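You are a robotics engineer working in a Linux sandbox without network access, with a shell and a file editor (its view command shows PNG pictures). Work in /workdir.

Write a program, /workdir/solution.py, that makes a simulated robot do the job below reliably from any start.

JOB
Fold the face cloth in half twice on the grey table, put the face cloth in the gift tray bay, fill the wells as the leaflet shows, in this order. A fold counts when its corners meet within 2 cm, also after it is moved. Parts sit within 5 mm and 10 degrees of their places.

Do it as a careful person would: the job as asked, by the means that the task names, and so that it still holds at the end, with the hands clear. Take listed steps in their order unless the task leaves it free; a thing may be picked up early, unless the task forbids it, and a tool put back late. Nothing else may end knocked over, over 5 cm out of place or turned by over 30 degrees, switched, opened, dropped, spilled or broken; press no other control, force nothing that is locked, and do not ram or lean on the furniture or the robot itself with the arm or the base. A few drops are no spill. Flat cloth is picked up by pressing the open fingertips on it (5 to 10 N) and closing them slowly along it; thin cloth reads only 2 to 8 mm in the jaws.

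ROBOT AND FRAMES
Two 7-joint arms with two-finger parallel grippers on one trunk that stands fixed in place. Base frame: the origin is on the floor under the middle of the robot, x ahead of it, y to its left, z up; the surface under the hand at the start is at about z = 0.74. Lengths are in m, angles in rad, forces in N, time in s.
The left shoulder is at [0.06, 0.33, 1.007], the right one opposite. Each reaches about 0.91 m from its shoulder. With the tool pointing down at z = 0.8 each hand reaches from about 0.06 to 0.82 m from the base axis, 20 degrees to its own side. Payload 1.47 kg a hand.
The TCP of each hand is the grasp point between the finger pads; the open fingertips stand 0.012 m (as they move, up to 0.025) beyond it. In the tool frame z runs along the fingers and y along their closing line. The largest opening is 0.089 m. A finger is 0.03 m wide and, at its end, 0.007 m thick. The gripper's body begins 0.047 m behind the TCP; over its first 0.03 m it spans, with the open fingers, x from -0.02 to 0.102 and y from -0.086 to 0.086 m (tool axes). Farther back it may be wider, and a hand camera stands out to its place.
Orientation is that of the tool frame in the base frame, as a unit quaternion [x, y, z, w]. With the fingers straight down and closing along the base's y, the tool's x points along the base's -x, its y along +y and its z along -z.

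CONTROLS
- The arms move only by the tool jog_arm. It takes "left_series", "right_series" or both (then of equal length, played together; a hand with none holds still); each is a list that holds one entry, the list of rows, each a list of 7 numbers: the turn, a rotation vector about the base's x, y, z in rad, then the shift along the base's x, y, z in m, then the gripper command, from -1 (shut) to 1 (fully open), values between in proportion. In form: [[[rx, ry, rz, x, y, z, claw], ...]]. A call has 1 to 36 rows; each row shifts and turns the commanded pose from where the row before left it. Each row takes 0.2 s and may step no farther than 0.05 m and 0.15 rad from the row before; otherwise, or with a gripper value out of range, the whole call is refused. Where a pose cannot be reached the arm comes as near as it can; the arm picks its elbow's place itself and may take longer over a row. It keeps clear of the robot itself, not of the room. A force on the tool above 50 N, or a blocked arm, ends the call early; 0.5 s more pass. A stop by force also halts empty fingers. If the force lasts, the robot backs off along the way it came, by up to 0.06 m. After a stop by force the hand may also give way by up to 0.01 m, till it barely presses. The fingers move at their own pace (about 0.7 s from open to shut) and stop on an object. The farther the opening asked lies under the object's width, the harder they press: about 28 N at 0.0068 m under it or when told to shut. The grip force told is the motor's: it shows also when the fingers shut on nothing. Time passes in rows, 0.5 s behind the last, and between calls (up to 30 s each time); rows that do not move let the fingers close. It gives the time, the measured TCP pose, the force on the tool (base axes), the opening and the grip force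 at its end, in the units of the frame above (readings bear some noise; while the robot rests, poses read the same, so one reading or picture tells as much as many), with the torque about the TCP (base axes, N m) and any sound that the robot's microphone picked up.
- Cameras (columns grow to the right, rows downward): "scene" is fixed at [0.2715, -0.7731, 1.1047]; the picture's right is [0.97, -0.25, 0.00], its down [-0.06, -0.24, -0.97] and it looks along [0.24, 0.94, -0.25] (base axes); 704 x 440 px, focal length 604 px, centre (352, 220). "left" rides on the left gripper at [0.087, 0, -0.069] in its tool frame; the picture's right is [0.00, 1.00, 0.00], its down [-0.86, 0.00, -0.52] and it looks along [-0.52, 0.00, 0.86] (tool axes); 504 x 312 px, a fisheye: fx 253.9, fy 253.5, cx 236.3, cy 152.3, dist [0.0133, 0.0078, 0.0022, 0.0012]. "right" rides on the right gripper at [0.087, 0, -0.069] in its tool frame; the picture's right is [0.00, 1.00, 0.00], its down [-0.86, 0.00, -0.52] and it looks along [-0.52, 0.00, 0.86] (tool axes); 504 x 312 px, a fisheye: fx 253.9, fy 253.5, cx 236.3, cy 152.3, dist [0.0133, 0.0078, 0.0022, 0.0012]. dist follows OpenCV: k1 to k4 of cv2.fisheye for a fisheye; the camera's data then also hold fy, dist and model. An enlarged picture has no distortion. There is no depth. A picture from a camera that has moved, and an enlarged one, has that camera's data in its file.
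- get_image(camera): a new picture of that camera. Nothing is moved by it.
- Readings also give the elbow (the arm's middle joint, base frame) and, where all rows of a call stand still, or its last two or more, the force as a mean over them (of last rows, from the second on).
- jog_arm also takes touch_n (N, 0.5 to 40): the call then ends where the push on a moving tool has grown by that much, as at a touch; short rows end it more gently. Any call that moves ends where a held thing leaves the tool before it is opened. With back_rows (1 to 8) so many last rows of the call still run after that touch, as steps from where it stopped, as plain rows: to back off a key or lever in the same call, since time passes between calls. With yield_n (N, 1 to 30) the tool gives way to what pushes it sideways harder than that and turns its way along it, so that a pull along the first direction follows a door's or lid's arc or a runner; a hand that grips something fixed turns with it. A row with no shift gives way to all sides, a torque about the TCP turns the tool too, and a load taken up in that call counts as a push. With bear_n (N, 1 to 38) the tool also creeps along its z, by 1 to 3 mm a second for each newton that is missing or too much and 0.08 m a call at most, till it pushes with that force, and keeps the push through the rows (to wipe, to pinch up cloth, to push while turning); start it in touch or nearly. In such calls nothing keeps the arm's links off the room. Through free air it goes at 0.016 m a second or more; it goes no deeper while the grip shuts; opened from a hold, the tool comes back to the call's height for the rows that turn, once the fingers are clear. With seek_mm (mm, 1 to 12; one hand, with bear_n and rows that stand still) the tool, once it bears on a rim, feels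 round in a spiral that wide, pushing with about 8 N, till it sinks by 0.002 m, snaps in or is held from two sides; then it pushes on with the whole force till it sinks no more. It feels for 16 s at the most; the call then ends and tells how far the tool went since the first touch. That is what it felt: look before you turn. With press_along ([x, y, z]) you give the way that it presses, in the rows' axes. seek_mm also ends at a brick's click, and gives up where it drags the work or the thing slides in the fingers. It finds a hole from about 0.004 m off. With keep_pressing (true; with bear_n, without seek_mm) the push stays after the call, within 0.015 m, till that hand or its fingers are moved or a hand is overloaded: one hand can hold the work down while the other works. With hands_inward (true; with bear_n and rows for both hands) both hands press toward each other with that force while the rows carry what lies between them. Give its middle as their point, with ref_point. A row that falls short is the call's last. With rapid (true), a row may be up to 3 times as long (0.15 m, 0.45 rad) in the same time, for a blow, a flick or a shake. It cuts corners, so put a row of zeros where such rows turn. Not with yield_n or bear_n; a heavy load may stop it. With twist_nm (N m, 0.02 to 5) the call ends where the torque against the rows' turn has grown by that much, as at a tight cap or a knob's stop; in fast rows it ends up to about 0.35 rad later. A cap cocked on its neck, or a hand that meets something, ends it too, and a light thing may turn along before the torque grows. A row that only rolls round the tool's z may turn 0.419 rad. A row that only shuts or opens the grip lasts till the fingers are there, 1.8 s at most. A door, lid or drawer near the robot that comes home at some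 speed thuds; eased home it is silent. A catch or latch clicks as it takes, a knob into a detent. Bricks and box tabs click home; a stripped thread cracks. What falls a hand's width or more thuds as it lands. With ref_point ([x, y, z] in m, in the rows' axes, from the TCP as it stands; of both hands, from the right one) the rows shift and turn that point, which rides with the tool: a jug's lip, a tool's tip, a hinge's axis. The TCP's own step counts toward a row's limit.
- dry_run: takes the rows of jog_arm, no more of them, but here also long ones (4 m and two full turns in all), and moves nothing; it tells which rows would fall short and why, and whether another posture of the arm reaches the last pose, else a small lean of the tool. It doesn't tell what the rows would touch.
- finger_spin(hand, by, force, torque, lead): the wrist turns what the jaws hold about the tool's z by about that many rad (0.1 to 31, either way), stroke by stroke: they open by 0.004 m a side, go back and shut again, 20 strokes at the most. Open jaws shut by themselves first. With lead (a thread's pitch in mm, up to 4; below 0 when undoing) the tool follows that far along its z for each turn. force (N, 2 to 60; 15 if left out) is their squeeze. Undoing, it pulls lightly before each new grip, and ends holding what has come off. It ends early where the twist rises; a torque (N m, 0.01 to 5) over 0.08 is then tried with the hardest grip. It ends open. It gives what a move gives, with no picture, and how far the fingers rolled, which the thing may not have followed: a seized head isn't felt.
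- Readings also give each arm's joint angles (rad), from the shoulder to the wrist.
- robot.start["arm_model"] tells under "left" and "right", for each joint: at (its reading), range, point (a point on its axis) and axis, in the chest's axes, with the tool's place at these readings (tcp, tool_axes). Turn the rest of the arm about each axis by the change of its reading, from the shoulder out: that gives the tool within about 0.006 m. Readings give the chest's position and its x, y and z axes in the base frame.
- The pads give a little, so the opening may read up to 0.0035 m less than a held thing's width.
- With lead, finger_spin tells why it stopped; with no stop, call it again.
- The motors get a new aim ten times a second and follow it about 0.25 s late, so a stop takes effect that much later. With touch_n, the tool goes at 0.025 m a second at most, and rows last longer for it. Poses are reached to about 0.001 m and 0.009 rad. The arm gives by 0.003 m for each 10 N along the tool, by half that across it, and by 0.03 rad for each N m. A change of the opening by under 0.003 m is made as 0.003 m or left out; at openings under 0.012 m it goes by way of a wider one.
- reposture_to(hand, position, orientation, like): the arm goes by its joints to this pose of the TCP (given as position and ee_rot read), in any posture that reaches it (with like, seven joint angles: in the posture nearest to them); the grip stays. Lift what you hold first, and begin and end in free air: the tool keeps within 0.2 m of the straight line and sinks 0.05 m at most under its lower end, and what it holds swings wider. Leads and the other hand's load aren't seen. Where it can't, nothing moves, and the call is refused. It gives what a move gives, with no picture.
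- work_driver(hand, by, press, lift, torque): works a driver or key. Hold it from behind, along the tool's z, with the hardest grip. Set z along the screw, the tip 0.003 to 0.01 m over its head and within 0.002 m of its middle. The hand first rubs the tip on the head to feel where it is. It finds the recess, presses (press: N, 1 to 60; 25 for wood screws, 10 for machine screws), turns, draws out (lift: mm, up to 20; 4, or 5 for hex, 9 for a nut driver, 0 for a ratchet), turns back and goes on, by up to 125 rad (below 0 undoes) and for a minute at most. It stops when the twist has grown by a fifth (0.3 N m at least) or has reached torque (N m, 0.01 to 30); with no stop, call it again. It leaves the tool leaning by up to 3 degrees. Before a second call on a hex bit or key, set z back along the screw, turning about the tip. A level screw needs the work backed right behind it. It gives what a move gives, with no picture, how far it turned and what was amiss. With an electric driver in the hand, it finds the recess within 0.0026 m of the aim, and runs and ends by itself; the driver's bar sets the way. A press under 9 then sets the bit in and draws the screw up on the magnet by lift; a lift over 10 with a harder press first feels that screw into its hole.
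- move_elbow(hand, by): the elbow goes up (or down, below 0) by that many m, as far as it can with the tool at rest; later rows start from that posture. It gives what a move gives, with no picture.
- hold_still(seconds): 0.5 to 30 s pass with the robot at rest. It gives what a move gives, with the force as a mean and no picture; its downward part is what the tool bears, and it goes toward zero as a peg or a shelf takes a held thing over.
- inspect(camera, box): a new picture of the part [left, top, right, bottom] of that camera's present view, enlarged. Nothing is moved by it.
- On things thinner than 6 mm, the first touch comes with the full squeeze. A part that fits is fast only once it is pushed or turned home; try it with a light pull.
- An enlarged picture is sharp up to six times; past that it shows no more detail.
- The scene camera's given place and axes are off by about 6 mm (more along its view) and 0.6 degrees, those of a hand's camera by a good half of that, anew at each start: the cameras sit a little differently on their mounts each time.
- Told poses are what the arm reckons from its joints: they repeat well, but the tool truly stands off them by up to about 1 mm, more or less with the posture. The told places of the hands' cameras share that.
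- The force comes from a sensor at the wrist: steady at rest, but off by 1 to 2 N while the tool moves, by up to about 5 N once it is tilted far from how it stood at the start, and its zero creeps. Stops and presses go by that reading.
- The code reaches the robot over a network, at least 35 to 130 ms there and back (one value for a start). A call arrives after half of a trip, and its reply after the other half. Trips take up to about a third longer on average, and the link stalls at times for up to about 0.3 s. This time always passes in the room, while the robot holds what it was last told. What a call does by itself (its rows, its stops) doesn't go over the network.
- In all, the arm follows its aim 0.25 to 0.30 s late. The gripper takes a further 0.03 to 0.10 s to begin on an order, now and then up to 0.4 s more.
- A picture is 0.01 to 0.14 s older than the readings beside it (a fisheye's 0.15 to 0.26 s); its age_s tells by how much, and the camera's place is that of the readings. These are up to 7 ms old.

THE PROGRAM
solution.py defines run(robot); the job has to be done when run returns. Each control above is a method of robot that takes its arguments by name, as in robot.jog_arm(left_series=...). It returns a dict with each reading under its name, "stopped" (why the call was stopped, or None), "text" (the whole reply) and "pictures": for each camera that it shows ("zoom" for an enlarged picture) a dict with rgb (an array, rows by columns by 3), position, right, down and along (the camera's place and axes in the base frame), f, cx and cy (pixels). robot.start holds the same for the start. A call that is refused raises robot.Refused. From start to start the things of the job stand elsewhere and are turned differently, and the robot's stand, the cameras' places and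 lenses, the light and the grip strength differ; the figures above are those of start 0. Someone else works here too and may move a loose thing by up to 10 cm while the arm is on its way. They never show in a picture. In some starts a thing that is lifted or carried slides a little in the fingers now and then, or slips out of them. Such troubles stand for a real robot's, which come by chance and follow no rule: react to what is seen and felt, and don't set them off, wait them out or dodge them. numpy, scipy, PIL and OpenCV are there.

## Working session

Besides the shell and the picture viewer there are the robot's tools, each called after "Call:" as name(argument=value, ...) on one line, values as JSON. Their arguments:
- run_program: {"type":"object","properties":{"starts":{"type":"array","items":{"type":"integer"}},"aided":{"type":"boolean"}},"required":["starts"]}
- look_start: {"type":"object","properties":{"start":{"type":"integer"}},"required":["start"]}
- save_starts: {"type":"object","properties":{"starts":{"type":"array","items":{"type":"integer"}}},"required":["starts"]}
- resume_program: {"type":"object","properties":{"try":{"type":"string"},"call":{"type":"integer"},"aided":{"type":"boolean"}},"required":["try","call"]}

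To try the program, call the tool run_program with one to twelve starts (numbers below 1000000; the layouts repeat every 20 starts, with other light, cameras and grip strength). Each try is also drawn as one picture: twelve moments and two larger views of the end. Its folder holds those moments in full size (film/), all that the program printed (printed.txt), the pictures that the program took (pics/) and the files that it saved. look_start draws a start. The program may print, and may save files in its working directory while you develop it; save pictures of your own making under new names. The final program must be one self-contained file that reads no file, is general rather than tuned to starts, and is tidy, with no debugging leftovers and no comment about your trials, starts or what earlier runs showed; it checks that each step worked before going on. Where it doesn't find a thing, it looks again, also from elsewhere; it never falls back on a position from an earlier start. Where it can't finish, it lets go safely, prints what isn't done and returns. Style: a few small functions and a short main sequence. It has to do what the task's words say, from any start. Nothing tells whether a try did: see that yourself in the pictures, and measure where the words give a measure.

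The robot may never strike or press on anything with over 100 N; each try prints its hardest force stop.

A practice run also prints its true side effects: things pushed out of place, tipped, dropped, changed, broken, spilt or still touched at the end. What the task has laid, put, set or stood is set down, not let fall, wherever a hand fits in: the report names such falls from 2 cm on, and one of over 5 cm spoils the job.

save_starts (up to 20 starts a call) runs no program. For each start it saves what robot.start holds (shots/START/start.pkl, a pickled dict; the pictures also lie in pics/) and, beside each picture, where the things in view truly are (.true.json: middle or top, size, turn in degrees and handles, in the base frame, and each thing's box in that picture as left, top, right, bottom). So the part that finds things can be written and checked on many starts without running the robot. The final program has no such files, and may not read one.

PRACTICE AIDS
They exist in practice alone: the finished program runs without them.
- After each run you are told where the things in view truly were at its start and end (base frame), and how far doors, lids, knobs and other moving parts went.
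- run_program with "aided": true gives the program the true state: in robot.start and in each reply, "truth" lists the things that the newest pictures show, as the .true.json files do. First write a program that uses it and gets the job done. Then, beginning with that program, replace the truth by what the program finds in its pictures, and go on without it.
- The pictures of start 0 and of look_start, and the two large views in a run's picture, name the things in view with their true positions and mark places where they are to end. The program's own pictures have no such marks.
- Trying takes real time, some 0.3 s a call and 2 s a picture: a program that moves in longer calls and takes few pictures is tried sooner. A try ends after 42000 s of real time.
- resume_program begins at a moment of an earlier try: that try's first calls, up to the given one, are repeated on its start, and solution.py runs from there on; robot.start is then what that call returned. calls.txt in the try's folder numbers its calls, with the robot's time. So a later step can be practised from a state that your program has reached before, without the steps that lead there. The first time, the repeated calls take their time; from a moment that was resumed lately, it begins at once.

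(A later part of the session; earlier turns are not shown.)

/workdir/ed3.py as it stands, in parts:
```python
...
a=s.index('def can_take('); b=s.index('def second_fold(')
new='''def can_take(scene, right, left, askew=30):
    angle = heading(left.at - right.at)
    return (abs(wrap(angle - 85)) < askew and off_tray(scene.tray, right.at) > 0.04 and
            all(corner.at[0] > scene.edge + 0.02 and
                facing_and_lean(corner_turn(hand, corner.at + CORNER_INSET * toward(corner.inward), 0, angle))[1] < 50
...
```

```bash
cd /workdir; head -330 runs/036_start226/calls.txt | awk '{printf "%s | ", $0} NR%6==0{print ""}'; ls runs/036_start226/pics | wc -l; ls runs/036_start226/pics | head -20; ls runs/036_start226/film; cat m2.py; cat dev.py
```

```text
1 3.3 s jog_arm | 2 6.4 s jog_arm | 3 7.5 s hold_still | 4 7.5 s inspect | 5 10.2 s jog_arm | 6 11.2 s hold_still | 
7 11.3 s inspect | 8 14.9 s jog_arm | 9 15.9 s hold_still | 10 15.9 s inspect | 11 17.9 s jog_arm | 12 19.0 s hold_still | 
13 19.0 s inspect | 14 20.8 s jog_arm | 15 21.8 s hold_still | 16 21.9 s inspect | 17 24.0 s jog_arm | 18 25.0 s hold_still | 
19 25.1 s inspect | 20 27.1 s jog_arm | 21 28.1 s hold_still | 22 28.1 s inspect | 23 31.3 s jog_arm | 24 34.1 s jog_arm | 
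25 35.2 s hold_still | 26 35.2 s inspect | 27 37.4 s jog_arm | 28 38.4 s hold_still | 29 38.4 s inspect | 30 41.2 s jog_arm | 
31 45.2 s jog_arm | 32 46.2 s hold_still | 33 46.3 s inspect | 34 48.7 s jog_arm | 35 51.5 s jog_arm | 36 52.5 s hold_still | 
37 52.6 s inspect | 38 54.6 s jog_arm | 39 55.7 s jog_arm | 40 57.1 s jog_arm | 41 58.3 s jog_arm | 42 60.6 s jog_arm | 
43 61.7 s hold_still | 44 61.7 s inspect | 45 63.5 s jog_arm | 46 64.5 s hold_still | 47 64.5 s inspect | 48 66.2 s jog_arm | 
49 67.2 s hold_still | 50 67.3 s inspect | 51 69.4 s jog_arm | 52 70.4 s hold_still | 53 70.5 s inspect | 54 72.3 s jog_arm | 
55 73.4 s hold_still | 56 73.4 s inspect | 57 76.2 s jog_arm | 58 77.3 s hold_still | 59 77.3 s inspect | 60 79.5 s jog_arm | 
61 80.5 s hold_still | 62 80.5 s inspect | 63 82.8 s jog_arm | 64 83.8 s hold_still | 65 83.9 s inspect | 66 85.8 s jog_arm | 
67 86.8 s hold_still | 68 86.8 s inspect | 69 88.8 s jog_arm | 70 89.9 s hold_still | 71 89.9 s inspect | 72 92.8 s jog_arm | 
73 93.9 s hold_still | 74 93.9 s inspect | 75 95.5 s jog_arm | 76 96.5 s hold_still | 77 96.6 s inspect | 78 98.9 s jog_arm | 
79 100.0 s hold_still | 80 100.0 s inspect | 81 103.7 s jog_arm | 82 104.7 s hold_still | 83 104.8 s inspect | 84 107.4 s jog_arm | 
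85 108.4 s hold_still | 86 108.4 s inspect | 87 110.4 s jog_arm | 88 111.5 s hold_still | 89 111.5 s inspect | 90 114.8 s jog_arm | 
91 115.9 s hold_still | 92 115.9 s inspect | 93 117.3 s jog_arm | 94 118.3 s hold_still | 95 118.3 s inspect | 96 120.3 s jog_arm | 
97 121.4 s hold_still | 98 121.4 s inspect | 99 125.1 s jog_arm | 100 126.1 s hold_still | 101 126.2 s inspect | 102 127.9 s jog_arm | 
103 129.0 s hold_still | 104 129.0 s inspect | 105 131.3 s jog_arm | 106 132.3 s hold_still | 107 132.3 s inspect | 108 134.4 s jog_arm | 
109 135.4 s hold_still | 110 135.5 s inspect | 111 137.5 s jog_arm | 112 138.5 s hold_still | 113 138.5 s inspect | 114 140.5 s jog_arm | 
115 141.6 s hold_still | 116 141.6 s inspect | 117 145.7 s jog_arm | 118 146.7 s hold_still | 119 146.8 s inspect | 120 148.9 s jog_arm | 
121 149.9 s hold_still | 122 149.9 s inspect | 123 151.5 s jog_arm | 124 152.5 s hold_still | 125 152.6 s inspect | 126 155.5 s jog_arm | 
127 156.5 s hold_still | 128 156.6 s inspect | 129 157.9 s jog_arm | 130 158.9 s hold_still | 131 159.0 s inspect | 132 160.2 s jog_arm | 
133 161.2 s hold_still | 134 161.2 s inspect | 135 165.0 s jog_arm | 136 166.0 s hold_still | 137 166.1 s inspect | 138 168.0 s jog_arm | 
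139 169.1 s hold_still | 140 169.1 s inspect | 141 170.5 s jog_arm | 142 171.5 s hold_still | 143 171.5 s inspect | 144 173.2 s jog_arm | 
145 174.2 s hold_still | 146 174.2 s inspect | 147 175.4 s jog_arm | 148 176.5 s hold_still | 149 176.5 s inspect | 150 178.5 s jog_arm | 
151 179.6 s hold_still | 152 179.6 s inspect | 153 183.6 s jog_arm | 154 184.7 s hold_still | 155 184.7 s inspect | 156 187.3 s jog_arm | 
157 188.3 s hold_still | 158 188.3 s inspect | 159 191.5 s jog_arm | 160 192.6 s hold_still | 161 192.6 s inspect | 162 195.4 s jog_arm | 
163 197.5 s jog_arm | 164 200.0 s reposture_to | 165 203.1 s jog_arm | 166 204.2 s hold_still | 167 204.2 s inspect | 168 206.1 s jog_arm | 
169 206.9 s jog_arm | 170 207.8 s jog_arm | 171 209.4 s jog_arm | 172 211.0 s jog_arm | 173 212.0 s hold_still | 174 212.1 s inspect | 
175 213.7 s jog_arm | 176 214.5 s jog_arm | 177 215.3 s jog_arm | 178 218.8 s reposture_to | 179 220.7 s jog_arm | 180 221.8 s hold_still | 
181 221.8 s inspect | 182 224.6 s jog_arm | 183 225.7 s hold_still | 184 225.7 s inspect | 185 227.7 s jog_arm | 186 228.7 s hold_still | 
187 228.8 s inspect | 188 230.3 s jog_arm | 189 231.4 s hold_still | 190 231.4 s inspect | 191 233.0 s jog_arm | 192 234.0 s hold_still | 
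193 234.1 s inspect | 194 235.9 s jog_arm | 195 237.0 s hold_still | 196 237.0 s inspect | 197 240.9 s jog_arm | 198 243.1 s jog_arm | 
199 244.5 s jog_arm | 200 246.4 s jog_arm | 201 249.1 s jog_arm | 202 250.9 s jog_arm | 203 253.5 s jog_arm | 204 255.5 s jog_arm | 
205 256.6 s hold_still | 206 256.6 s inspect | 207 257.8 s jog_arm | 208 260.0 s jog_arm | 209 261.4 s jog_arm | 210 263.5 s reposture_to | 
211 264.7 s jog_arm | 212 265.8 s hold_still | 213 265.8 s inspect | 214 267.6 s jog_arm | 215 268.6 s hold_still | 216 268.6 s inspect | 
217 270.4 s jog_arm | 218 271.5 s hold_still | 219 271.5 s inspect | 220 273.9 s jog_arm | 221 274.9 s hold_still | 222 274.9 s inspect | 
223 276.9 s jog_arm | 224 277.9 s hold_still | 225 277.9 s inspect | 226 280.7 s jog_arm | 227 281.8 s hold_still | 228 281.8 s inspect | 
229 283.8 s jog_arm | 230 284.8 s hold_still | 231 284.9 s inspect | 232 287.8 s jog_arm | 233 288.8 s hold_still | 234 288.9 s inspect | 
235 290.2 s jog_arm | 236 291.2 s hold_still | 237 291.3 s inspect | 238 292.6 s jog_arm | 239 293.7 s hold_still | 240 293.7 s inspect | 
241 296.5 s jog_arm | 242 297.5 s hold_still | 243 297.6 s inspect | 244 298.9 s jog_arm | 245 300.0 s hold_still | 246 300.0 s inspect | 
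247 301.4 s jog_arm | 248 302.4 s hold_still | 249 302.4 s inspect | 250 304.8 s jog_arm | 251 305.9 s hold_still | 252 305.9 s inspect | 
253 307.2 s jog_arm | 254 308.3 s hold_still | 255 308.3 s inspect | 256 309.7 s jog_arm | 257 310.7 s hold_still | 258 310.8 s inspect | 
259 314.6 s jog_arm | 260 315.7 s hold_still | 261 315.7 s inspect | 262 317.7 s jog_arm | 263 318.7 s hold_still | 264 318.8 s inspect | 
265 320.1 s jog_arm | 266 321.2 s hold_still | 267 321.2 s inspect | 268 324.6 s jog_arm | 269 326.2 s jog_arm | 270 329.4 s reposture_to | 
271 333.1 s jog_arm | 272 334.1 s hold_still | 273 334.1 s inspect | 274 338.1 s jog_arm | 275 338.9 s jog_arm | 276 339.7 s jog_arm | 
277 340.5 s jog_arm | 278 341.3 s jog_arm | 279 342.1 s jog_arm | 280 346.5 s reposture_to | 281 347.7 s jog_arm | 282 348.7 s hold_still | 
283 348.8 s inspect | 284 350.5 s jog_arm | 285 351.5 s hold_still | 286 351.6 s inspect | 287 352.8 s jog_arm | 288 353.9 s jog_arm | 
289 355.6 s jog_arm | 290 357.4 s jog_arm | 291 360.8 s jog_arm | 292 362.0 s jog_arm | 293 364.3 s jog_arm | 294 365.8 s jog_arm | 
295 367.0 s jog_arm | 296 368.2 s jog_arm | 297 369.8 s jog_arm | 298 370.9 s jog_arm | 299 372.1 s jog_arm | 300 373.1 s hold_still | 
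301 373.2 s inspect | 302 375.0 s jog_arm | 303 376.1 s hold_still | 304 376.1 s inspect | 305 377.3 s jog_arm | 306 378.5 s jog_arm | 
307 380.1 s jog_arm | 308 381.6 s jog_arm | 309 385.4 s jog_arm | 310 386.6 s jog_arm | 311 388.8 s jog_arm | 312 390.5 s jog_arm | 
313 391.6 s jog_arm | 314 392.8 s jog_arm | 315 394.4 s jog_arm | 316 395.4 s jog_arm | 317 396.6 s jog_arm | 318 397.6 s hold_still | 
319 397.6 s inspect | 320 399.5 s jog_arm | 321 400.5 s hold_still | 322 400.6 s inspect | 323 401.8 s jog_arm | 324 403.0 s jog_arm | 
325 404.5 s jog_arm | 326 406.0 s jog_arm | 327 411.2 s jog_arm | 328 412.4 s jog_arm | 329 414.6 s jog_arm | 330 416.4 s jog_arm | 
1272
000_left.json
000_left.png
000_right.json
000_right.png
000_scene.json
000_scene.png
005_zoom.json
005_zoom.png
008_zoom.json
008_zoom.png
012_zoom.json
012_zoom.png
015_zoom.json
015_zoom.png
019_zoom.json
019_zoom.png
022_zoom.json
022_zoom.png
026_zoom.json
026_zoom.png
00_0s.png
01_76s.png
02_125s.png
03_251s.png
04_484s.png
05_663s.png
06_919s.png
07_1136s.png
08_1555s.png
09_2123s.png
10_2356s.png
11_2625s.png
import glob,cv2,numpy as np,json,sys
# montage of the left hand's pictures in a plain run
def left_pics(d):
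    out=[]
    for f in sorted(glob.glob(d+'/pics/*_zoom.json')):
        j=json.load(open(f))
        im=cv2.imread(f[:-4]+'png')
        hsv=cv2.cvtColor(im,cv2.COLOR_BGR2HSV)
        y=((hsv[...,0]>18)&(hsv[...,0]<34)&(hsv[...,1]>70)).mean()
        if j['position'][1]>float(sys.argv[2]) and y>0.02: out.append((f.split('/')[-1][:3],im))
    return out
ps=left_pics('runs/'+sys.argv[1])
S=int(sys.argv[3]) if len(sys.argv)>3 else 320
tiles=[]
for n,im in ps:
    t=np.zeros((S,S,3),np.uint8); k=S/max(im.shape[:2]); r=cv2.resize(im,None,fx=k,fy=k,interpolation=cv2.INTER_AREA); t[:r.shape[0],:r.shape[1]]=r[:S,:S]
    cv2.putText(t,n,(3,18),0,0.6,(0,0,255),2); tiles.append(t)
C=1920//S
while len(tiles)%C: tiles.append(np.zeros((S,S,3),np.uint8))
cv2.imwrite('v/a.png',np.vstack([np.hstack(tiles[i:i+C]) for i in range(0,len(tiles),C)]))
"""logging wrappers for development"""
import os,time,pickle,functools,numpy as np
np.set_printoptions(suppress=True,linewidth=200,precision=4)
def log(*a):
    with open('log.txt','a') as f: print(*a,file=f)
def start_no(): return int(os.getcwd().split('start')[-1].split('_')[0])
class Cap(BaseException): pass
class Spy:
    def __init__(s,r): s._r=r; s.start=r.start; s.Refused=r.Refused; s.t=0; s.n=0; s.truth=r.start.get('truth'); s.known={}; s.shots=[]; s.cap=1200
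    def true(s,name): return [t for t in s.truth or [] if name in t['name']]
    def __getattr__(s,n):
        def f(**k):
            if s.t>s.cap: raise Cap()
            t=time.time(); r=getattr(s._r,n)(**k); s.t=r.get('time',s.t); s.n+=1
            if 'truth' in r and r['pictures']: s.truth=r['truth']
            keep=[l for l in r['text'].split('\n') if not any(x in l for x in('chest','elbow','joint','torque','ee_rot')) or 'reach' in l or 'stop' in l]
            with open('texts.txt','a') as g: print(s.n,n,'real %.1f'%(time.time()-t),{a:(len(b[0]) if 'series' in a else b) for a,b in k.items()},' | '.join(keep),file=g)
            for l in r['text'].split('\n'):
                if 'out of reach' in l: log('   !!',s.n,l[:170])
            return r
        return f
def fmt(x):
    if isinstance(x,np.ndarray): return str(np.round(x,4)) if x.size<13 else 'arr'
    if isinstance(x,(tuple,list)): return '('+','.join(fmt(y) for y in x[:12])+')'
    if isinstance(x,float): return '%.4f'%x
    if isinstance(x,dict): return 'dict'
    return str(x) if isinstance(x,(str,int,bool,np.bool_,type(None))) else '.'
def trace(P,spy,names,args=True):
    for n in names.split():
        def w(f,n=n):
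            @functools.wraps(f)
            def g(*a,**k):
                r=f(*a,**k); log('%d t=%.1f'%(spy.n,spy.t),n,fmt([x for x in a if fmt(x) not in('.','dict')]) if args else '','->',fmt(r)); return r
            return g
        setattr(P,n,w(getattr(P,n)))
def keep_pictures(P,spy):
    f=P.Arms.picture
    def g(self,hand,point,radius):
        p=f(self,hand,point,radius); q=dict(p,rgb=np.clip(p['rgb'],0,400).astype(np.float16),point=np.array(point))
        pickle.dump((q,spy.truth,{k:v for k,v in self.now.items() if k not in('pictures','truth','text')}),open('pic_%03d.pkl'%spy.n,'wb')); return p
    P.Arms.picture=g
def cloth_truth(spy):
    t=spy.true('face cloth'); return np.array(t[0]['own_corners']) if t else None
def cstr(spy,O):
    c=cloth_truth(spy)
    if c is None: return 'none'
    c=np.rint((c-[*O,.74])*1000).astype(int); t=spy.true('face cloth')[0]
    d=c[:,None]-c[None]; sp=np.linalg.norm(d[...,:2],axis=2).max()
    if sp<90:
        m=np.rint(c[:,:2].mean(0)).astype(int)
        return 'at %d,%d: '%tuple(m)+' '.join('%d,%d,%d'%tuple(q-[*m,0]) for q in c)+' SPREAD %d/%d open %.2f top %d'%(sp,np.linalg.norm(d,axis=2).max(),t['lies_open'],(t['top_z']-.74)*1000)
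    return ' '.join('%d,%d,%d'%tuple(q) for q in c)+' open %.2f top %d'%(t['lies_open'],(t['top_z']-.74)*1000)
def watch_cloth(P,spy):
    """truth of the corners at each picture, and a scene picture after each move with cloth in a hand"""
    import cv2
    O=np.array([t for t in spy.start['truth'] if t['name']=='grey table'][0]['top'][:2]); spy.O=O; spy.on=False; spy.both=False
    f=P.Arms.picture
    def g(self,hand,point,radius):
        p=f(self,hand,point,radius)
        if spy.on: log('   pic',spy.n,hand,cstr(spy,O))
        return p
    P.Arms.picture=g
    m=P.Arms.move
    def h(self,ways,*a,**k):
        r=m(self,ways,*a,**k)
        if spy.on and any(self.asked[x]==0 for x in ways) and (len(ways)==1 or spy.both):
            w=' '.join('%s w%.1f tip%s'%(x[0],self.width(x)*1000,np.rint((self.pose(x)[0]+self.pose(x)[1][:,2]*.0245-[*O,.74])*1000).astype(int)) for x in ways)
            zoom(P,spy,self.pose(list(ways)[0])[0])
            log('   mv',spy.n,'t%.1f'%spy.t,w,'|',cstr(spy,O),'STOP' if r else '')
        return r
    P.Arms.move=h
def watch_parts(P,spy):
    """true place of the held part against the program's idea, just before it goes in"""
    f=P.insert
    def g(arms,shape,foot,xy,turn):
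        spy.get_image(camera='right'); b=P.foot_place(arms,foot)
        c=[t for t in spy.truth if any(k in t['name'] for k in('guest','vial','balm'))]
        if c:
            t=min(c,key=lambda t:np.linalg.norm(np.array(t['centre'])-b-[0,0,.02]))
            held='%s w%.1f %s tilt %d'%(kind_of(t['name']),arms.width('right')*1000,np.round((np.array(t['centre'])-[0,0,t['size'][2]/2]-b)*1000,1),t['tilt'])
        else: held='?'
        if spy.miss: xy=xy+spy.miss(); held+=' MISS'
        t0=spy.t; r=f(arms,shape,foot,xy,turn); log('   %d'%spy.n,held,'insert %s took %.1f foot z %.1f'%(r,spy.t-t0,(P.foot_place(arms,foot)[2]-.744)*1000)); return r
    spy.miss=None
    P.insert=g

def zoom(P,spy,p,half=0.13):
    import cv2
    c=spy.start['pictures']['scene']; c=dict(c,axes=P.camera_axes(c),position=np.array(c['position']))
    p=np.array([p[0],p[1],(p[2]+.74)/2]); uv=P.pixels(c,p); h=c['f']*half/np.linalg.norm(p-c['position'])
    H,W=c['rgb'].shape[:2]; box=np.clip([uv[0]-h,uv[1]-.75*h,uv[0]+h,uv[1]+.75*h],0,[W,H,W,H])
    try: im=spy.inspect(camera='scene',box=[int(v) for v in box])['pictures']['zoom']['rgb']
    except Exception: im=spy.get_image(camera='scene')['pictures']['scene']['rgb']
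    cv2.imwrite('sc_%03d.jpg'%spy.n,im[:,:,::-1])

def kind_of(n): return 'vial' if 'vial' in n else 'balm' if 'balm' in n else n.split()[0] if 'guest' in n else None
def nearest(spy,kind,xy):
    c=[t for t in spy.truth or [] if kind_of(t['name'])==kind]
    return min(c,key=lambda t:np.linalg.norm(np.array(t['centre'][:2])-xy[:2])) if c else None
def sstr(P,spy,s):
    if s is None: return 'None'
    t=nearest(spy,s.kind,s.middle)
    out='%s at %s tilt %d head %d'%(s.kind,np.rint((s.middle-[0,0,.74])*1000).astype(int),np.degrees(np.arccos(np.clip(s.axis[2],-1,1))),P.heading(s.axis))
    return out+(' | true tilt %d yaw %d err %s'%(t['tilt'],t['yaw'],np.rint((s.middle-t['centre'])*1000).astype(int)) if t else ' | no truth')
def watch_strays(P,spy):
    def wrap(n,show):
        f=getattr(P,n)
        @functools.wraps(f)
        def g(*a,**k):
            n0=spy.n; r=f(*a,**k); log('%d-%d t=%.0f %s'%(n0,spy.n,spy.t,n),show(r,*a)); return r
        setattr(P,n,g)
    def fit(r,sc,kind,near):
        pickle.dump((kind,near,sc.standing()),open('fit_%03d.pkl'%spy.n,'wb')); return '%.2f '%r[1]+sstr(P,spy,r[0])
    wrap('sight_stray',fit)
    wrap('settled',lambda r,*a:sstr(P,spy,r))
    wrap('move_aside',lambda r,sc,s,c,*pl:'%s %s'%(fmt(r),'TURN' if pl else 'free'))
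    wrap('grip',lambda r,arms,*a:'%s w%.1f %s'%(fmt(r),arms.width('right')*1000,P.facing_and_lean(arms.pose('right')[1]).round()))
    wrap('tip_over',lambda r,sc,s,f:'facing %d'%f)
    wrap('set_down',lambda r,sc,k,*a:'%s %s %s'%(k,r,fmt(sc.parts[-1].at) if r else ''))
    wrap('tidy_up',lambda r,sc:'filled %d missing %s'%(len(sc.filled),sc.missing()))
    wrap('fill',lambda r,sc,w:'%s %s'%(w.kind,r))
    fo=P.follow
    def follow(scene,shape,foot,way):
        t0=spy.t; r=fo(scene,shape,foot,way); arms=scene.arms; b=P.foot_place(arms,foot)
        if not r:
            log('LOST',spy.n,'h%d'%(shape.height*1000),'after %.1f of %d rows'%(spy.t-t0,len(way)),'at',np.rint((b-[*spy.O,.74])*1000).astype(int),'w%.1f'%(arms.width('right')*1000),str(arms.now['stopped'])[:70])
            spy.hold_still(seconds=1); spy.get_image(camera='right')
        elif spy.held: spy.get_image(camera='right')
        c=[t for t in spy.truth or [] if kind_of(t['name']) and abs(t['size'][2]-shape.height)<.001]
        if c and (spy.held or not r):
            t=min(c,key=lambda t:np.linalg.norm(np.array(t['centre'])-b-[0,0,shape.height/2])); e=(np.array(t['centre'])-[0,0,shape.height/2]-b)*1000
            if not r or abs(e).max()>2.5 or t['tilt']>2: log('   part',kind_of(t['name']),np.rint(e).astype(int),'tilt',t['tilt'])
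        return r
    P.follow=follow; spy.held=False
    P.print=lambda *a:log('PRINT',spy.n,*a)
    init=P.Scene.__init__
    def start(self,arms): spy.scene=self; init(self,arms)
    P.Scene.__init__=start
    f=P.Scene.note_wells
    def note_wells(self):
        b=set(self.filled); f(self); a=set(self.filled); spy.scene=self
        if a!=b: log('%d note_wells lost %s gained %s'%(spy.n,[w.kind for w in b-a],[w.kind for w in a-b]))
    P.Scene.note_wells=note_wells
    r=P.Arms.reposture
    def rp(self,hand,via): log('REPOSTURE',spy.n,hand); r(self,hand,via)
    P.Arms.reposture=rp
def report(P,spy):
    spy.cap=1e9; spy.scene.note_tray()
    tr=[t for t in spy.truth or [] if t['name']=='gift tray']
    if not tr: return log('no tray in view')
    a=tr[0]['yaw']-90; a=(a+90)%180-90; tray=np.r_[np.array(tr[0]['centre'][:2])-.0715*P.toward(a+90),a]; out=[]
    for w in P.WELLS:
        xy=P.on_tray(tray,w.at); t=nearest(spy,w.kind,xy)
        out.append('%s %s'%(w.kind[:3],'?' if t is None else '%d/%d/%d'%(P.dist(t['centre'][:2],xy)*1000,t['foot_top_z'][0]*1000-744,t['tilt'])+('/y%d'%((t['yaw']-a+15)%30-15) if w.shape is P.SOAP else '')))
    log('END t=%.0f'%spy.t,' '.join(out))
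def induce(P,spy,s,soaps=2,tall=3):
    """practice only: let some parts fall on their way"""
    rng=np.random.default_rng(s); todo=set([*rng.choice(6,soaps,False),*6+rng.choice(5,tall,False)]); fill,follow=P.fill,P.follow; on=[False]
    @functools.wraps(fill)
    def f(scene,well):
        i=P.WELLS.index(well); on[0]=i in todo; todo.discard(i)
        try: return fill(scene,well)
        finally: on[0]=False
    def g(scene,shape,foot,way):
        if not on[0]: return follow(scene,shape,foot,way)
        on[0]=False; k=int(rng.integers(2,len(way)+1)); gap=shape.width+.014
        if k>=len(way)-1: way=way+[way[-1]._replace(tcp=way[-1].tcp+P.at_height(rng.normal(0,.005,2),0)),P.Via(),P.Via(opening=gap),P.Via()]
        else: way=way[:k]+[way[k]._replace(opening=gap),way[k+1]]
        scene.arms.move({'right':way},step=.03); scene.lost=P.foot_place(scene.arms,foot)[:2]; log('DROP',spy.n,k,fmt(P.foot_place(scene.arms,foot))); return False
    P.fill,P.follow=f,g
def resumed(P,spy):
    """Arms for a resumed try"""
    st=dict(spy.hold_still(seconds=.5)); st['pictures']={h:spy.get_image(camera=h)['pictures'][h] for h in('left','right','scene')}; spy.start=st
    return P.Arms(spy)
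```

```bash
cd /workdir; cat > m3.py <<'E'
import glob,cv2,numpy as np,json,sys
# python m3.py run first last size : montage of a plain run's pictures
d='runs/'+sys.argv[1]; a,b,S=map(int,sys.argv[2:5])
tiles=[]
for f in sorted(glob.glob(d+'/pics/*_zoom.png'),key=lambda f:int(f.split('/')[-1].split('_')[0])):
    n=int(f.split('/')[-1].split('_')[0])
    if a<=n<=b:
        im=cv2.imread(f); t=np.zeros((S,S,3),np.uint8); k=S/max(im.shape[:2]); r=cv2.resize(im,None,fx=k,fy=k,interpolation=cv2.INTER_AREA); t[:r.shape[0],:r.shape[1]]=r[:S,:S]
        cv2.putText(t,str(n),(3,18),0,0.6,(0,0,255),2); tiles.append(t)
C=1920//S
while len(tiles)%C: tiles.append(np.zeros((S,S,3),np.uint8))
cv2.imwrite('v/a.png',np.vstack([np.hstack(tiles[i:i+C]) for i in range(0,len(tiles),C)]))
E
python m3.py 036_start226 0 115 384; cat runs/036_start226/pics/005_zoom.json; cat src/c_see.py
```

```text
{"position": [0.5474, -0.099, 1.1701], "right": [-0.0013, -1.0, -0.001], "down": [-0.9998, 0.0013, 0.0191], "along": [-0.0191, 0.001, -0.9998], "f": 330.9, "cx": 250.3, "cy": 303.2, "age_s": 0.236}# ---------------------------------------------------------------- pictures

def camera_axes(picture):
    return np.array([picture["right"], picture["down"], picture["along"]], float).T


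def colour_cast(rgb):
    """The tint that a camera gives to grey things, from a wide view of the mostly grey room."""
    rgb = rgb[(rgb.min(2) > 40) & (rgb.max(2) < 240)].astype(np.float32)
    tint = rgb / rgb.mean(1, keepdims=True)
    cast = np.median(tint, 0)
    for _ in range(3):
        cast = np.median(tint[dist(tint, cast) < 0.12], 0)
    return cast


def without_cast(rgb, cast):
    return np.minimum(cv2.GaussianBlur(rgb.astype(np.float32), (0, 0), 1.0) / cast, 255 / cast.max())


def without(picture, bodies):
    """The picture with nan where it shows some convex bodies, each given by points."""
    hidden = np.zeros(picture["rgb"].shape[:2], np.uint8)
    for body in bodies:
        cv2.fillConvexPoly(hidden, cv2.convexHull(np.clip(pixels(picture, body), -2e4, 2e4).astype(np.int32)), 1)
    return dict(picture, rgb=np.where(hidden[..., None], np.float32("nan"), picture["rgb"]))


def without_fingers(picture, tcp, turn, opening):
    finger = np.array([[x, opening / 2 + y, tip_length(opening) - back] for x in (-0.02, 0.02)
                       for back, y in ((-0.004, -0.004), (-0.004, 0.012), (0.06, -0.004), (0.06, 0.04))])
    return without(picture, [tcp + (finger * [1, side, 1]) @ turn.T for side in (-1, 1)])


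def remounted(picture, error):
    """The picture with its camera shifted and turned on the mount by `error`."""
    body = picture["body"]
    return dict(picture, position=picture["position"] + body @ error[:3],
                axes=Rotation.from_rotvec(body @ error[3:]).as_matrix() @ picture["axes"])


def pixels(picture, points):
    seen = (points - picture["position"]) @ picture["axes"]
    return picture["f"] * seen[..., :2] / np.maximum(seen[..., 2:], 1e-4) + [picture["cx"], picture["cy"]]


def places(picture, uv, z):
    rays = at_height((uv - [picture["cx"], picture["cy"]]) / picture["f"], 1.0) @ picture["axes"].T
    return (picture["position"] + rays * (z - picture["position"][2]) / rays[..., 2:])[..., :2]


def colours(picture, xy, z):
    """The colours seen at a sheet of points at height z; nan outside the picture."""
    uv = pixels(picture, at_height(xy, z)).astype(np.float32)
    return cv2.remap(picture["rgb"], uv[..., 0], uv[..., 1], cv2.INTER_LINEAR, borderValue=(np.nan,) * 3)


def grid(middle, half):
    low, high = np.subtract(middle, half), np.add(middle, half)
    return np.stack(np.meshgrid(*(np.arange(a, b, MM) for a, b in zip(low, high)), indexing="ij"), -1)


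def roundness(pictures, xy, z, radius):
    """For each point of a grid, how well (up to 1) the pictures show a level circle round it at height z."""
    total, count = 0, 0
    for picture in pictures:
        dx, dy = np.gradient(colours(picture, xy, z), axis=(0, 1))
        edge = ((dx + 1j * dy) ** 2).sum(2)
        count, edge = count + np.isfinite(edge), np.nan_to_num(edge)
        total = total + edge / (abs(edge) + 60)
    edge = total / np.maximum(count, min(2, len(pictures)))
    span = np.arange(-int(radius / MM) - 4, int(radius / MM) + 5)
    offset = span[:, None] + 1j * span
    ring = np.exp(-0.5 * ((abs(offset) - radius / MM) / 1.1) ** 2)
    ring = ring / ring.sum() * np.exp(2j * np.angle(offset))
    return cv2.filter2D(edge.real, -1, ring.real) + cv2.filter2D(edge.imag, -1, ring.imag)


def tints(pictures, xy, z):
    """Hue, saturation and brightness that each picture shows at a grid of points at height z."""
    seen = [colours(picture, xy, z) for picture in pictures]
    return [(np.isfinite(rgb[..., 0]), *cv2.split(cv2.cvtColor(np.nan_to_num(rgb), cv2.COLOR_RGB2HSV))) for rgb in seen]


def share(sheets, radius, test):
    """For each point of the grid, the share of a ring round it whose tints pass a test."""
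    passed = sum(shown & test(*hsv) for shown, *hsv in sheets) / np.maximum(sum(shown for shown, *_ in sheets), min(2, len(sheets)))
    span = np.arange(-20, 21)
    ring = np.exp(-0.5 * (abs(span[:, None] + 1j * span) - radius / MM) ** 2)
    return cv2.filter2D(passed, -1, ring / ring.sum())


def peaks(score, xy, least):
    top = (score >= cv2.dilate(score, np.ones((25, 25)))) & (score > least)
    return xy[top][np.argsort(-score[top])]


RAYS = np.arange(0, 360, 6.0)


def border(picture, middle, z, radius):
    """For each ray from a middle, the distance, near `radius`, at which the colour outside ends; or None."""
    radii = np.arange(radius + 4 * MM, radius - 4 * MM, -0.2 * MM)
    seen = np.log(colours(picture, middle + toward(RAYS)[:, None] * radii[:, None], z) + 10)
    if np.isnan(seen).any():
        return None
    change = dist(seen, seen[:, :5].mean(1, keepdims=True))
    return radii[(change > np.minimum(0.5 * change.max(1, keepdims=True), 0.3)).argmax(1)]


def circle(picture, middle, z, radius):
    """The exact middle of a level circle near `middle`, or None."""
    terms = np.c_[toward(RAYS), np.ones(len(RAYS))]
    for _ in range(3):
        edge, kept = border(picture, middle, z, radius), np.ones(len(RAYS), bool)
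        if edge is None:
            return None
        for _ in range(4):
            fit = np.linalg.lstsq(terms[kept], edge[kept], rcond=None)[0]
            miss = abs(terms @ fit - edge)
            kept = miss < max(0.5 * MM, 2 * np.median(miss))
        middle = middle + fit[:2]
    return middle if np.median(miss) < 0.2 * MM + 0.03 * radius and abs(fit[2] - radius) < 2 * MM else None
```

View /workdir/v/a.png

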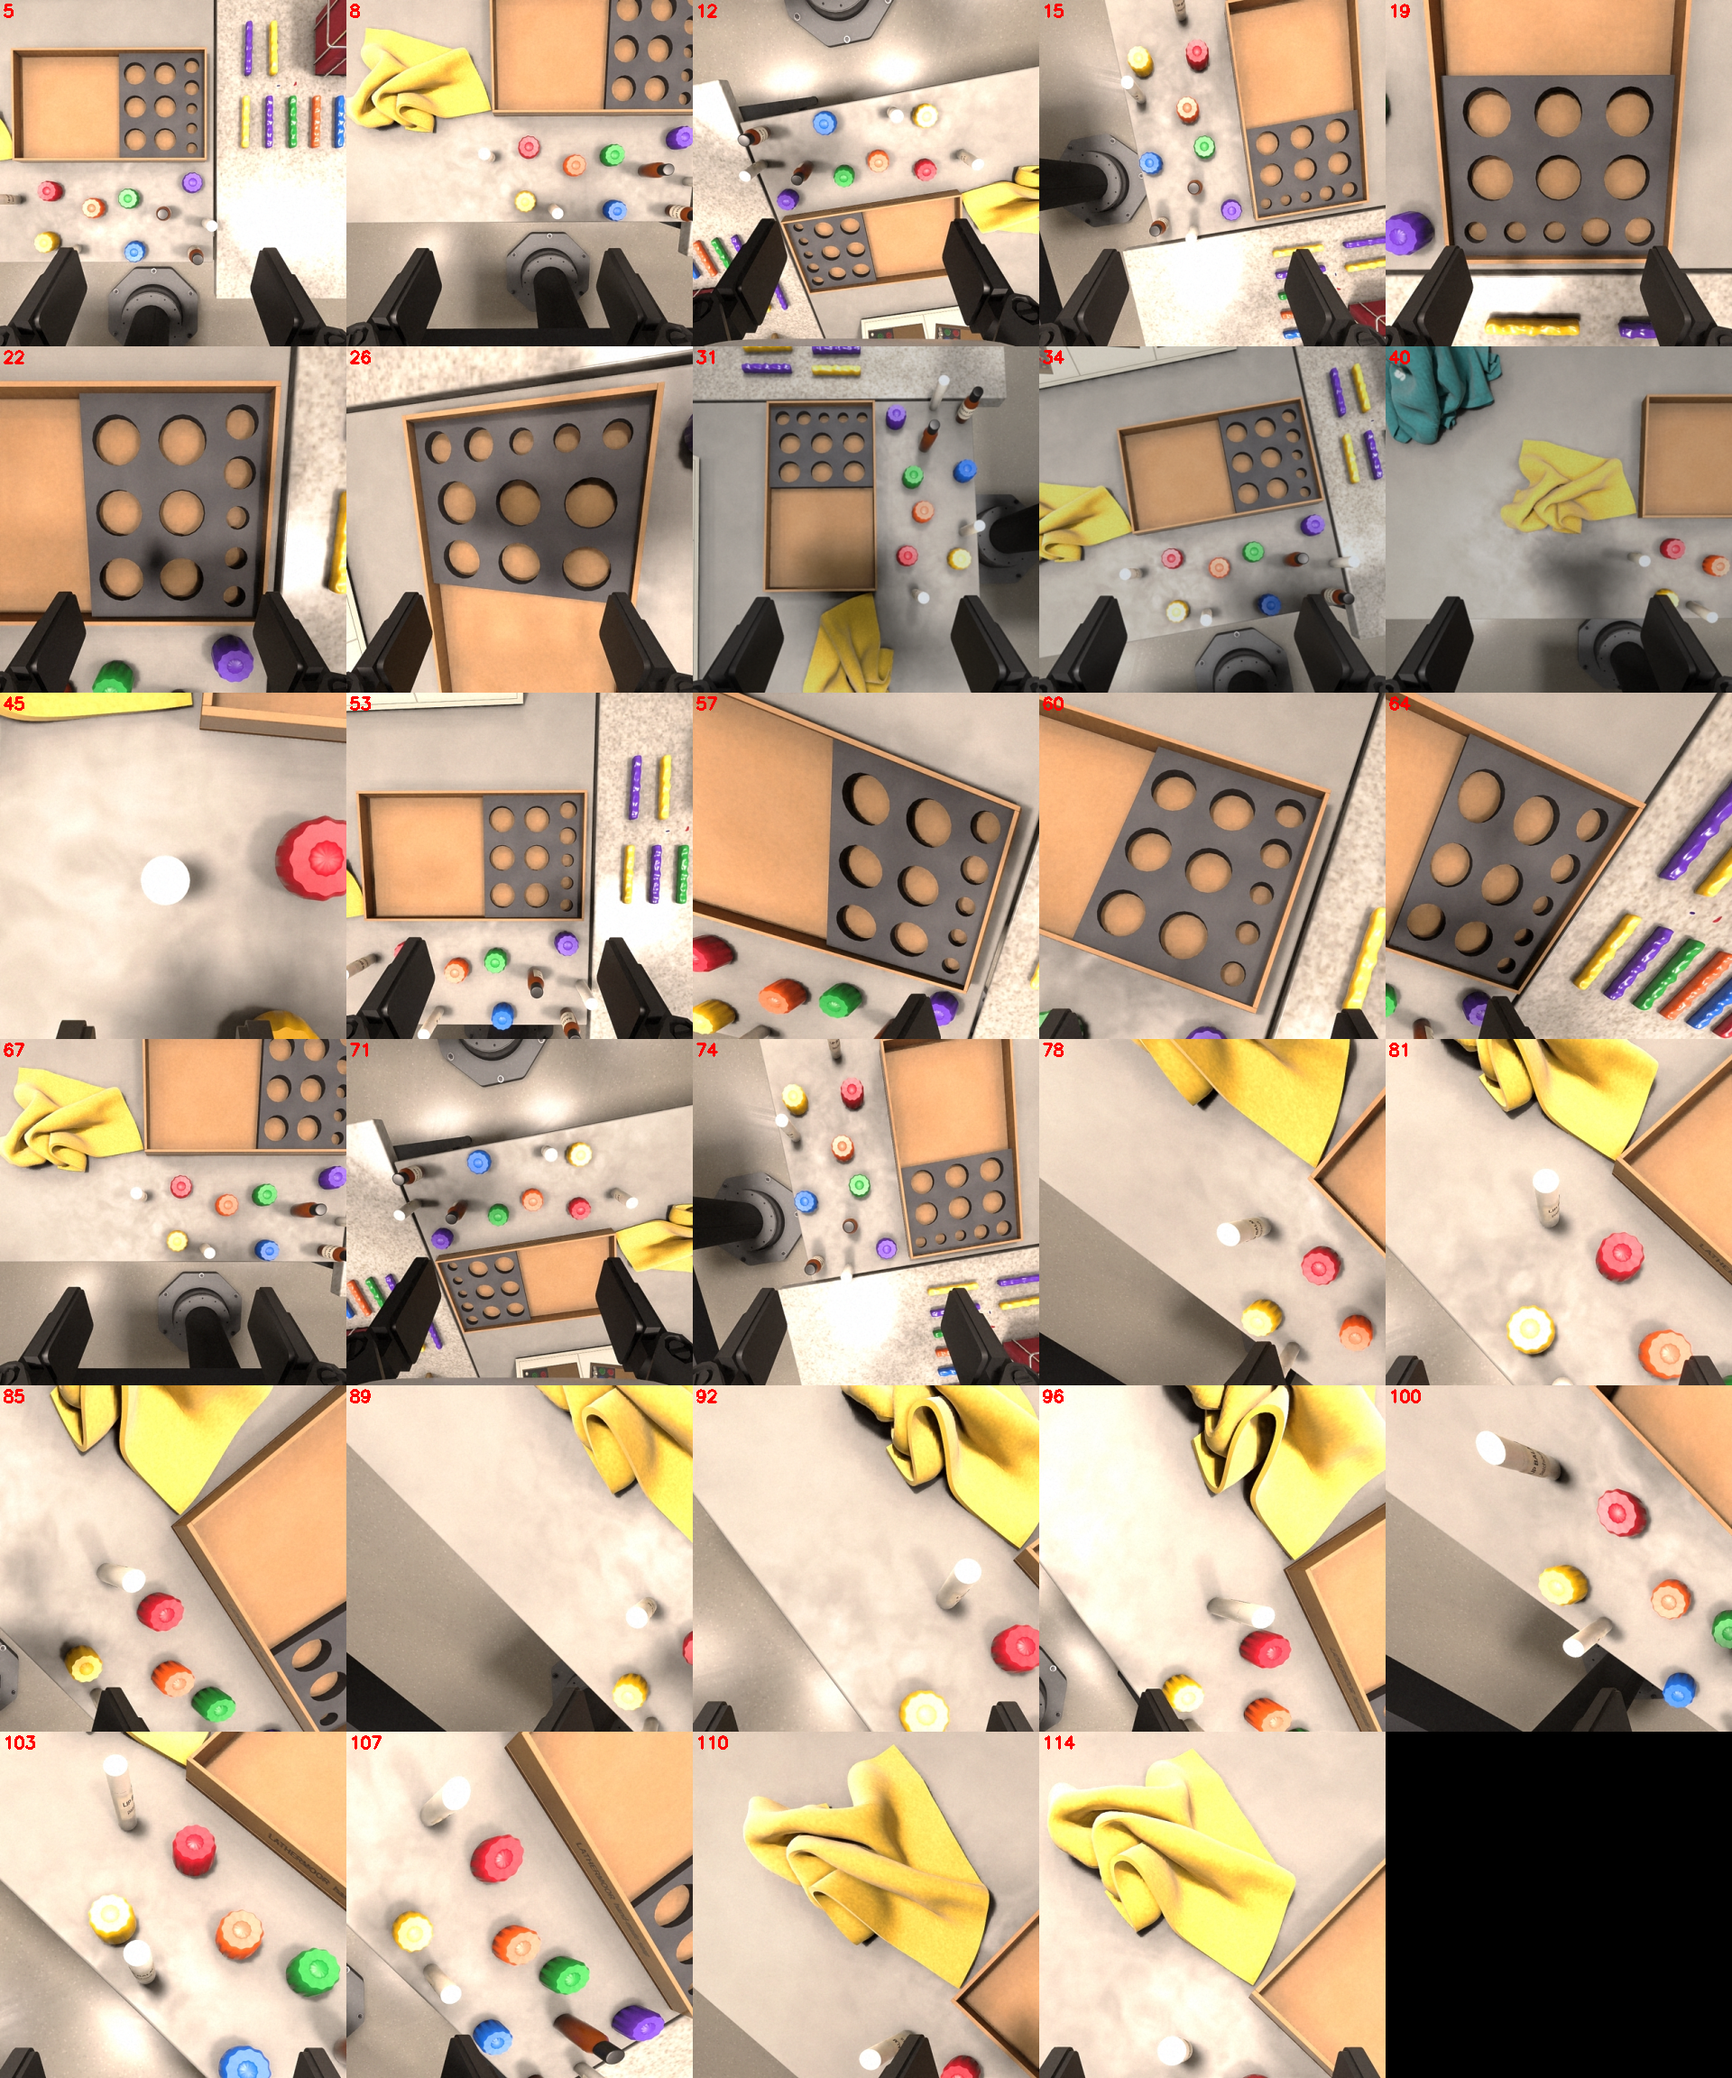

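```bash
cd /workdir; python m3.py 036_start226 116 345 274; cat t43.py; python t43.py 033 | cut -c1-260
```

```text
import glob,re,sys,pickle,numpy as np, prog as P
np.set_printoptions(suppress=True,linewidth=200)
rows=[]
for d in sorted(sum([glob.glob('runs/%s_start*'%r) for r in sys.argv[1:]],[])):
    L=[l for l in open(d+'/log.txt') if ' cloth folds' in l]
    def load(l):
        n=int(l.split()[0]); p,tr,now=pickle.load(open(d+'/pic_%03d.pkl'%n,'rb')); p['rgb']=p['rgb'].astype(np.float32)
        return n,p,np.array([t for t in tr if t['name']=='face cloth'][0]['own_corners'])
    i=[k for k,l in enumerate(L) if 'folds 1 rag 0' in l]
    if not i or i[-1]+1>=len(L): continue
    n,p,c=load(L[i[-1]]); o=P.cloth_outline(p,p['point'][:2],.27,P.TABLE+.01); s=P.as_cloth(p,o,90)
    A=np.array([P.toward(s.along-90),P.toward(s.along)]); q=(c[:,:2]-s.middle)@A.T*1000
    n2,p2,c2=load(L[i[-1]+1]); q2=(c2[:,:2]-s.middle)@A.T*1000
    # order: bottom-left, bottom-right, top-right, top-left
    left=np.argsort(-q[:,1])[:2]; bl=left[c2[left,2].argmin()]; tl=left[c2[left,2].argmax()]
    br=[k for k in range(4) if k not in left and (k-bl)%2][0]; tr=6-bl-tl-br
    n3,p3,c3=load(L[-1]); e=(c3[:,:2]-c3[bl,:2])*1000
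    w=[re.search(r'left_width: ([\d.]+)',l) for l in open(d+'/texts.txt') if n<int(l.split()[0])<n2 and 'bear_n' in l]
    f=lambda v:'(%3.0f,%3.0f)'%tuple(v)
    sp=np.linalg.norm(e[:,None]-e[None],axis=2).max()
    print(d[5:].replace('_start',' ').ljust(8),'L%3.0f W%3.0f a%3.0f'%(s.length*1000,s.width*1000,s.along),'BL',f(q[bl]),'BR',f(q[br]),'Lf',f(q[tl]-q[bl]),'R',f(q[tr]-q[br]),'w',[round(float(x[1])*1000,1) for x in w],'| BLmv',f(q2[bl]-q[bl]),'top',f(q2[br]-q2[bl]),'3rd',f(q2[tr]-q2[bl]),'2nd',f(q2[tl]-q2[bl]),'| end',f(e[br]),f(e[tr]),f(e[tl]),'%.0f'%sp)
033 141  L285 W138 a 95 BL ( 70,133) BR ( 58,-144) Lf ( -7,  7) R (  9, 13) w [9.6] | BLmv (  2,-11) top ( -4,  4) 3rd (  0, 12) 2nd ( -5,  8) | end ( -2, -5) ( -1,  8) ( -4, 10) 15
033 143  L285 W138 a 94 BL ( 66,134) BR ( 58,-143) Lf ( -8,  6) R (  8, 14) w [10.5] | BLmv (  2,-15) top ( -5,  1) 3rd (  1,  8) 2nd ( -8,  7) | end ( -6, -3) ( -3,  9) ( -6,  9) 12
033 146  L284 W139 a 93 BL ( 67,134) BR ( 63,-142) Lf ( -5,  2) R (  4, 11) w [10.9] | BLmv (  0,-14) top (  4, -1) 3rd (  4,  8) 2nd ( -4,  4) | end (  3, -8) ( -1,  6) ( -6,  8) 18
033 147  L282 W139 a 94 BL ( 67,137) BR ( 63,-140) Lf ( -7,  3) R (  4,  9) w [10.5] | BLmv (  0,-15) top (  1, -1) 3rd (  2,  8) 2nd ( -6,  5) | end (  2, -7) ( -3,  7) ( -8,  7) 17
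033 150  L279 W136 a 96 BL ( 67,137) BR ( 60,-141) Lf (-11,  4) R (  7, 11) w [8.8] | BLmv (  2,-19) top ( -1,  6) 3rd (  2, 12) 2nd (-10,  5) | end (  3, -1) (  0, 12) ( -6,  7) 13
033 152  L280 W140 a 92 BL ( 66,137) BR ( 63,-139) Lf ( -3,  1) R (  2,  6) w [10.6] | BLmv (  2,-13) top (  1, -2) 3rd (  1,  9) 2nd ( -2,  3) | end (  6,-12) (  2,  4) (  1,  4) 17
033 156  L287 W141 a 94 BL ( 70,133) BR ( 64,-142) Lf ( -5,  3) R (  6,  8) w [11.6] | BLmv (  0,-12) top ( -1,  1) 3rd (  3, 10) 2nd ( -4,  3) | end (  3, -9) (  3,  6) ( -1,  4) 15
033 159  L286 W140 a 96 BL ( 67,132) BR ( 60,-143) Lf ( -3,  4) R (  9, 10) w [10.4] | BLmv (  2,-15) top ( -5, 10) 3rd (  4, 17) 2nd ( -3,  5) | end ( -3,  7) (  3, 17) (  0,  8) 17
033 174  L277 W137 a 93 BL ( 68,139) BR ( 64,-138) Lf ( -4,  1) R (  1,  8) w [10.7] | BLmv (  0,-17) top ( -4,  4) 3rd ( -1, 13) 2nd ( -4,  1) | end ( -7, -3) (-16, -2) ( -2, -4) 16
033 54   L280 W138 a 91 BL ( 66,137) BR ( 65,-138) Lf ( -2,  1) R (  1,  6) w [10.8] | BLmv (  4,-15) top (  1,  1) 3rd (  3, 10) 2nd ( -2,  2) | end ( -1, -3) ( -5,  8) ( -6,  6) 12
033 74   L277 W138 a 88 BL ( 67,138) BR ( 64,-140) Lf ( -4,  3) R ( -0, 11) w [10.8] | BLmv (  3,-19) top ( -3,  5) 3rd (  1, 12) 2nd ( -3,  4) | end ( -4,  5) ( -5, 14) ( -4,  8) 15
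033 94   L284 W139 a 93 BL ( 69,133) BR ( 67,-142) Lf (-10,  2) R ( -1, 10) w [10.7] | BLmv ( -1,-13) top (  4,  4) 3rd (  4, 13) 2nd ( -8,  2) | end (  5, -2) (  0, 11) ( -8,  6) 15
```

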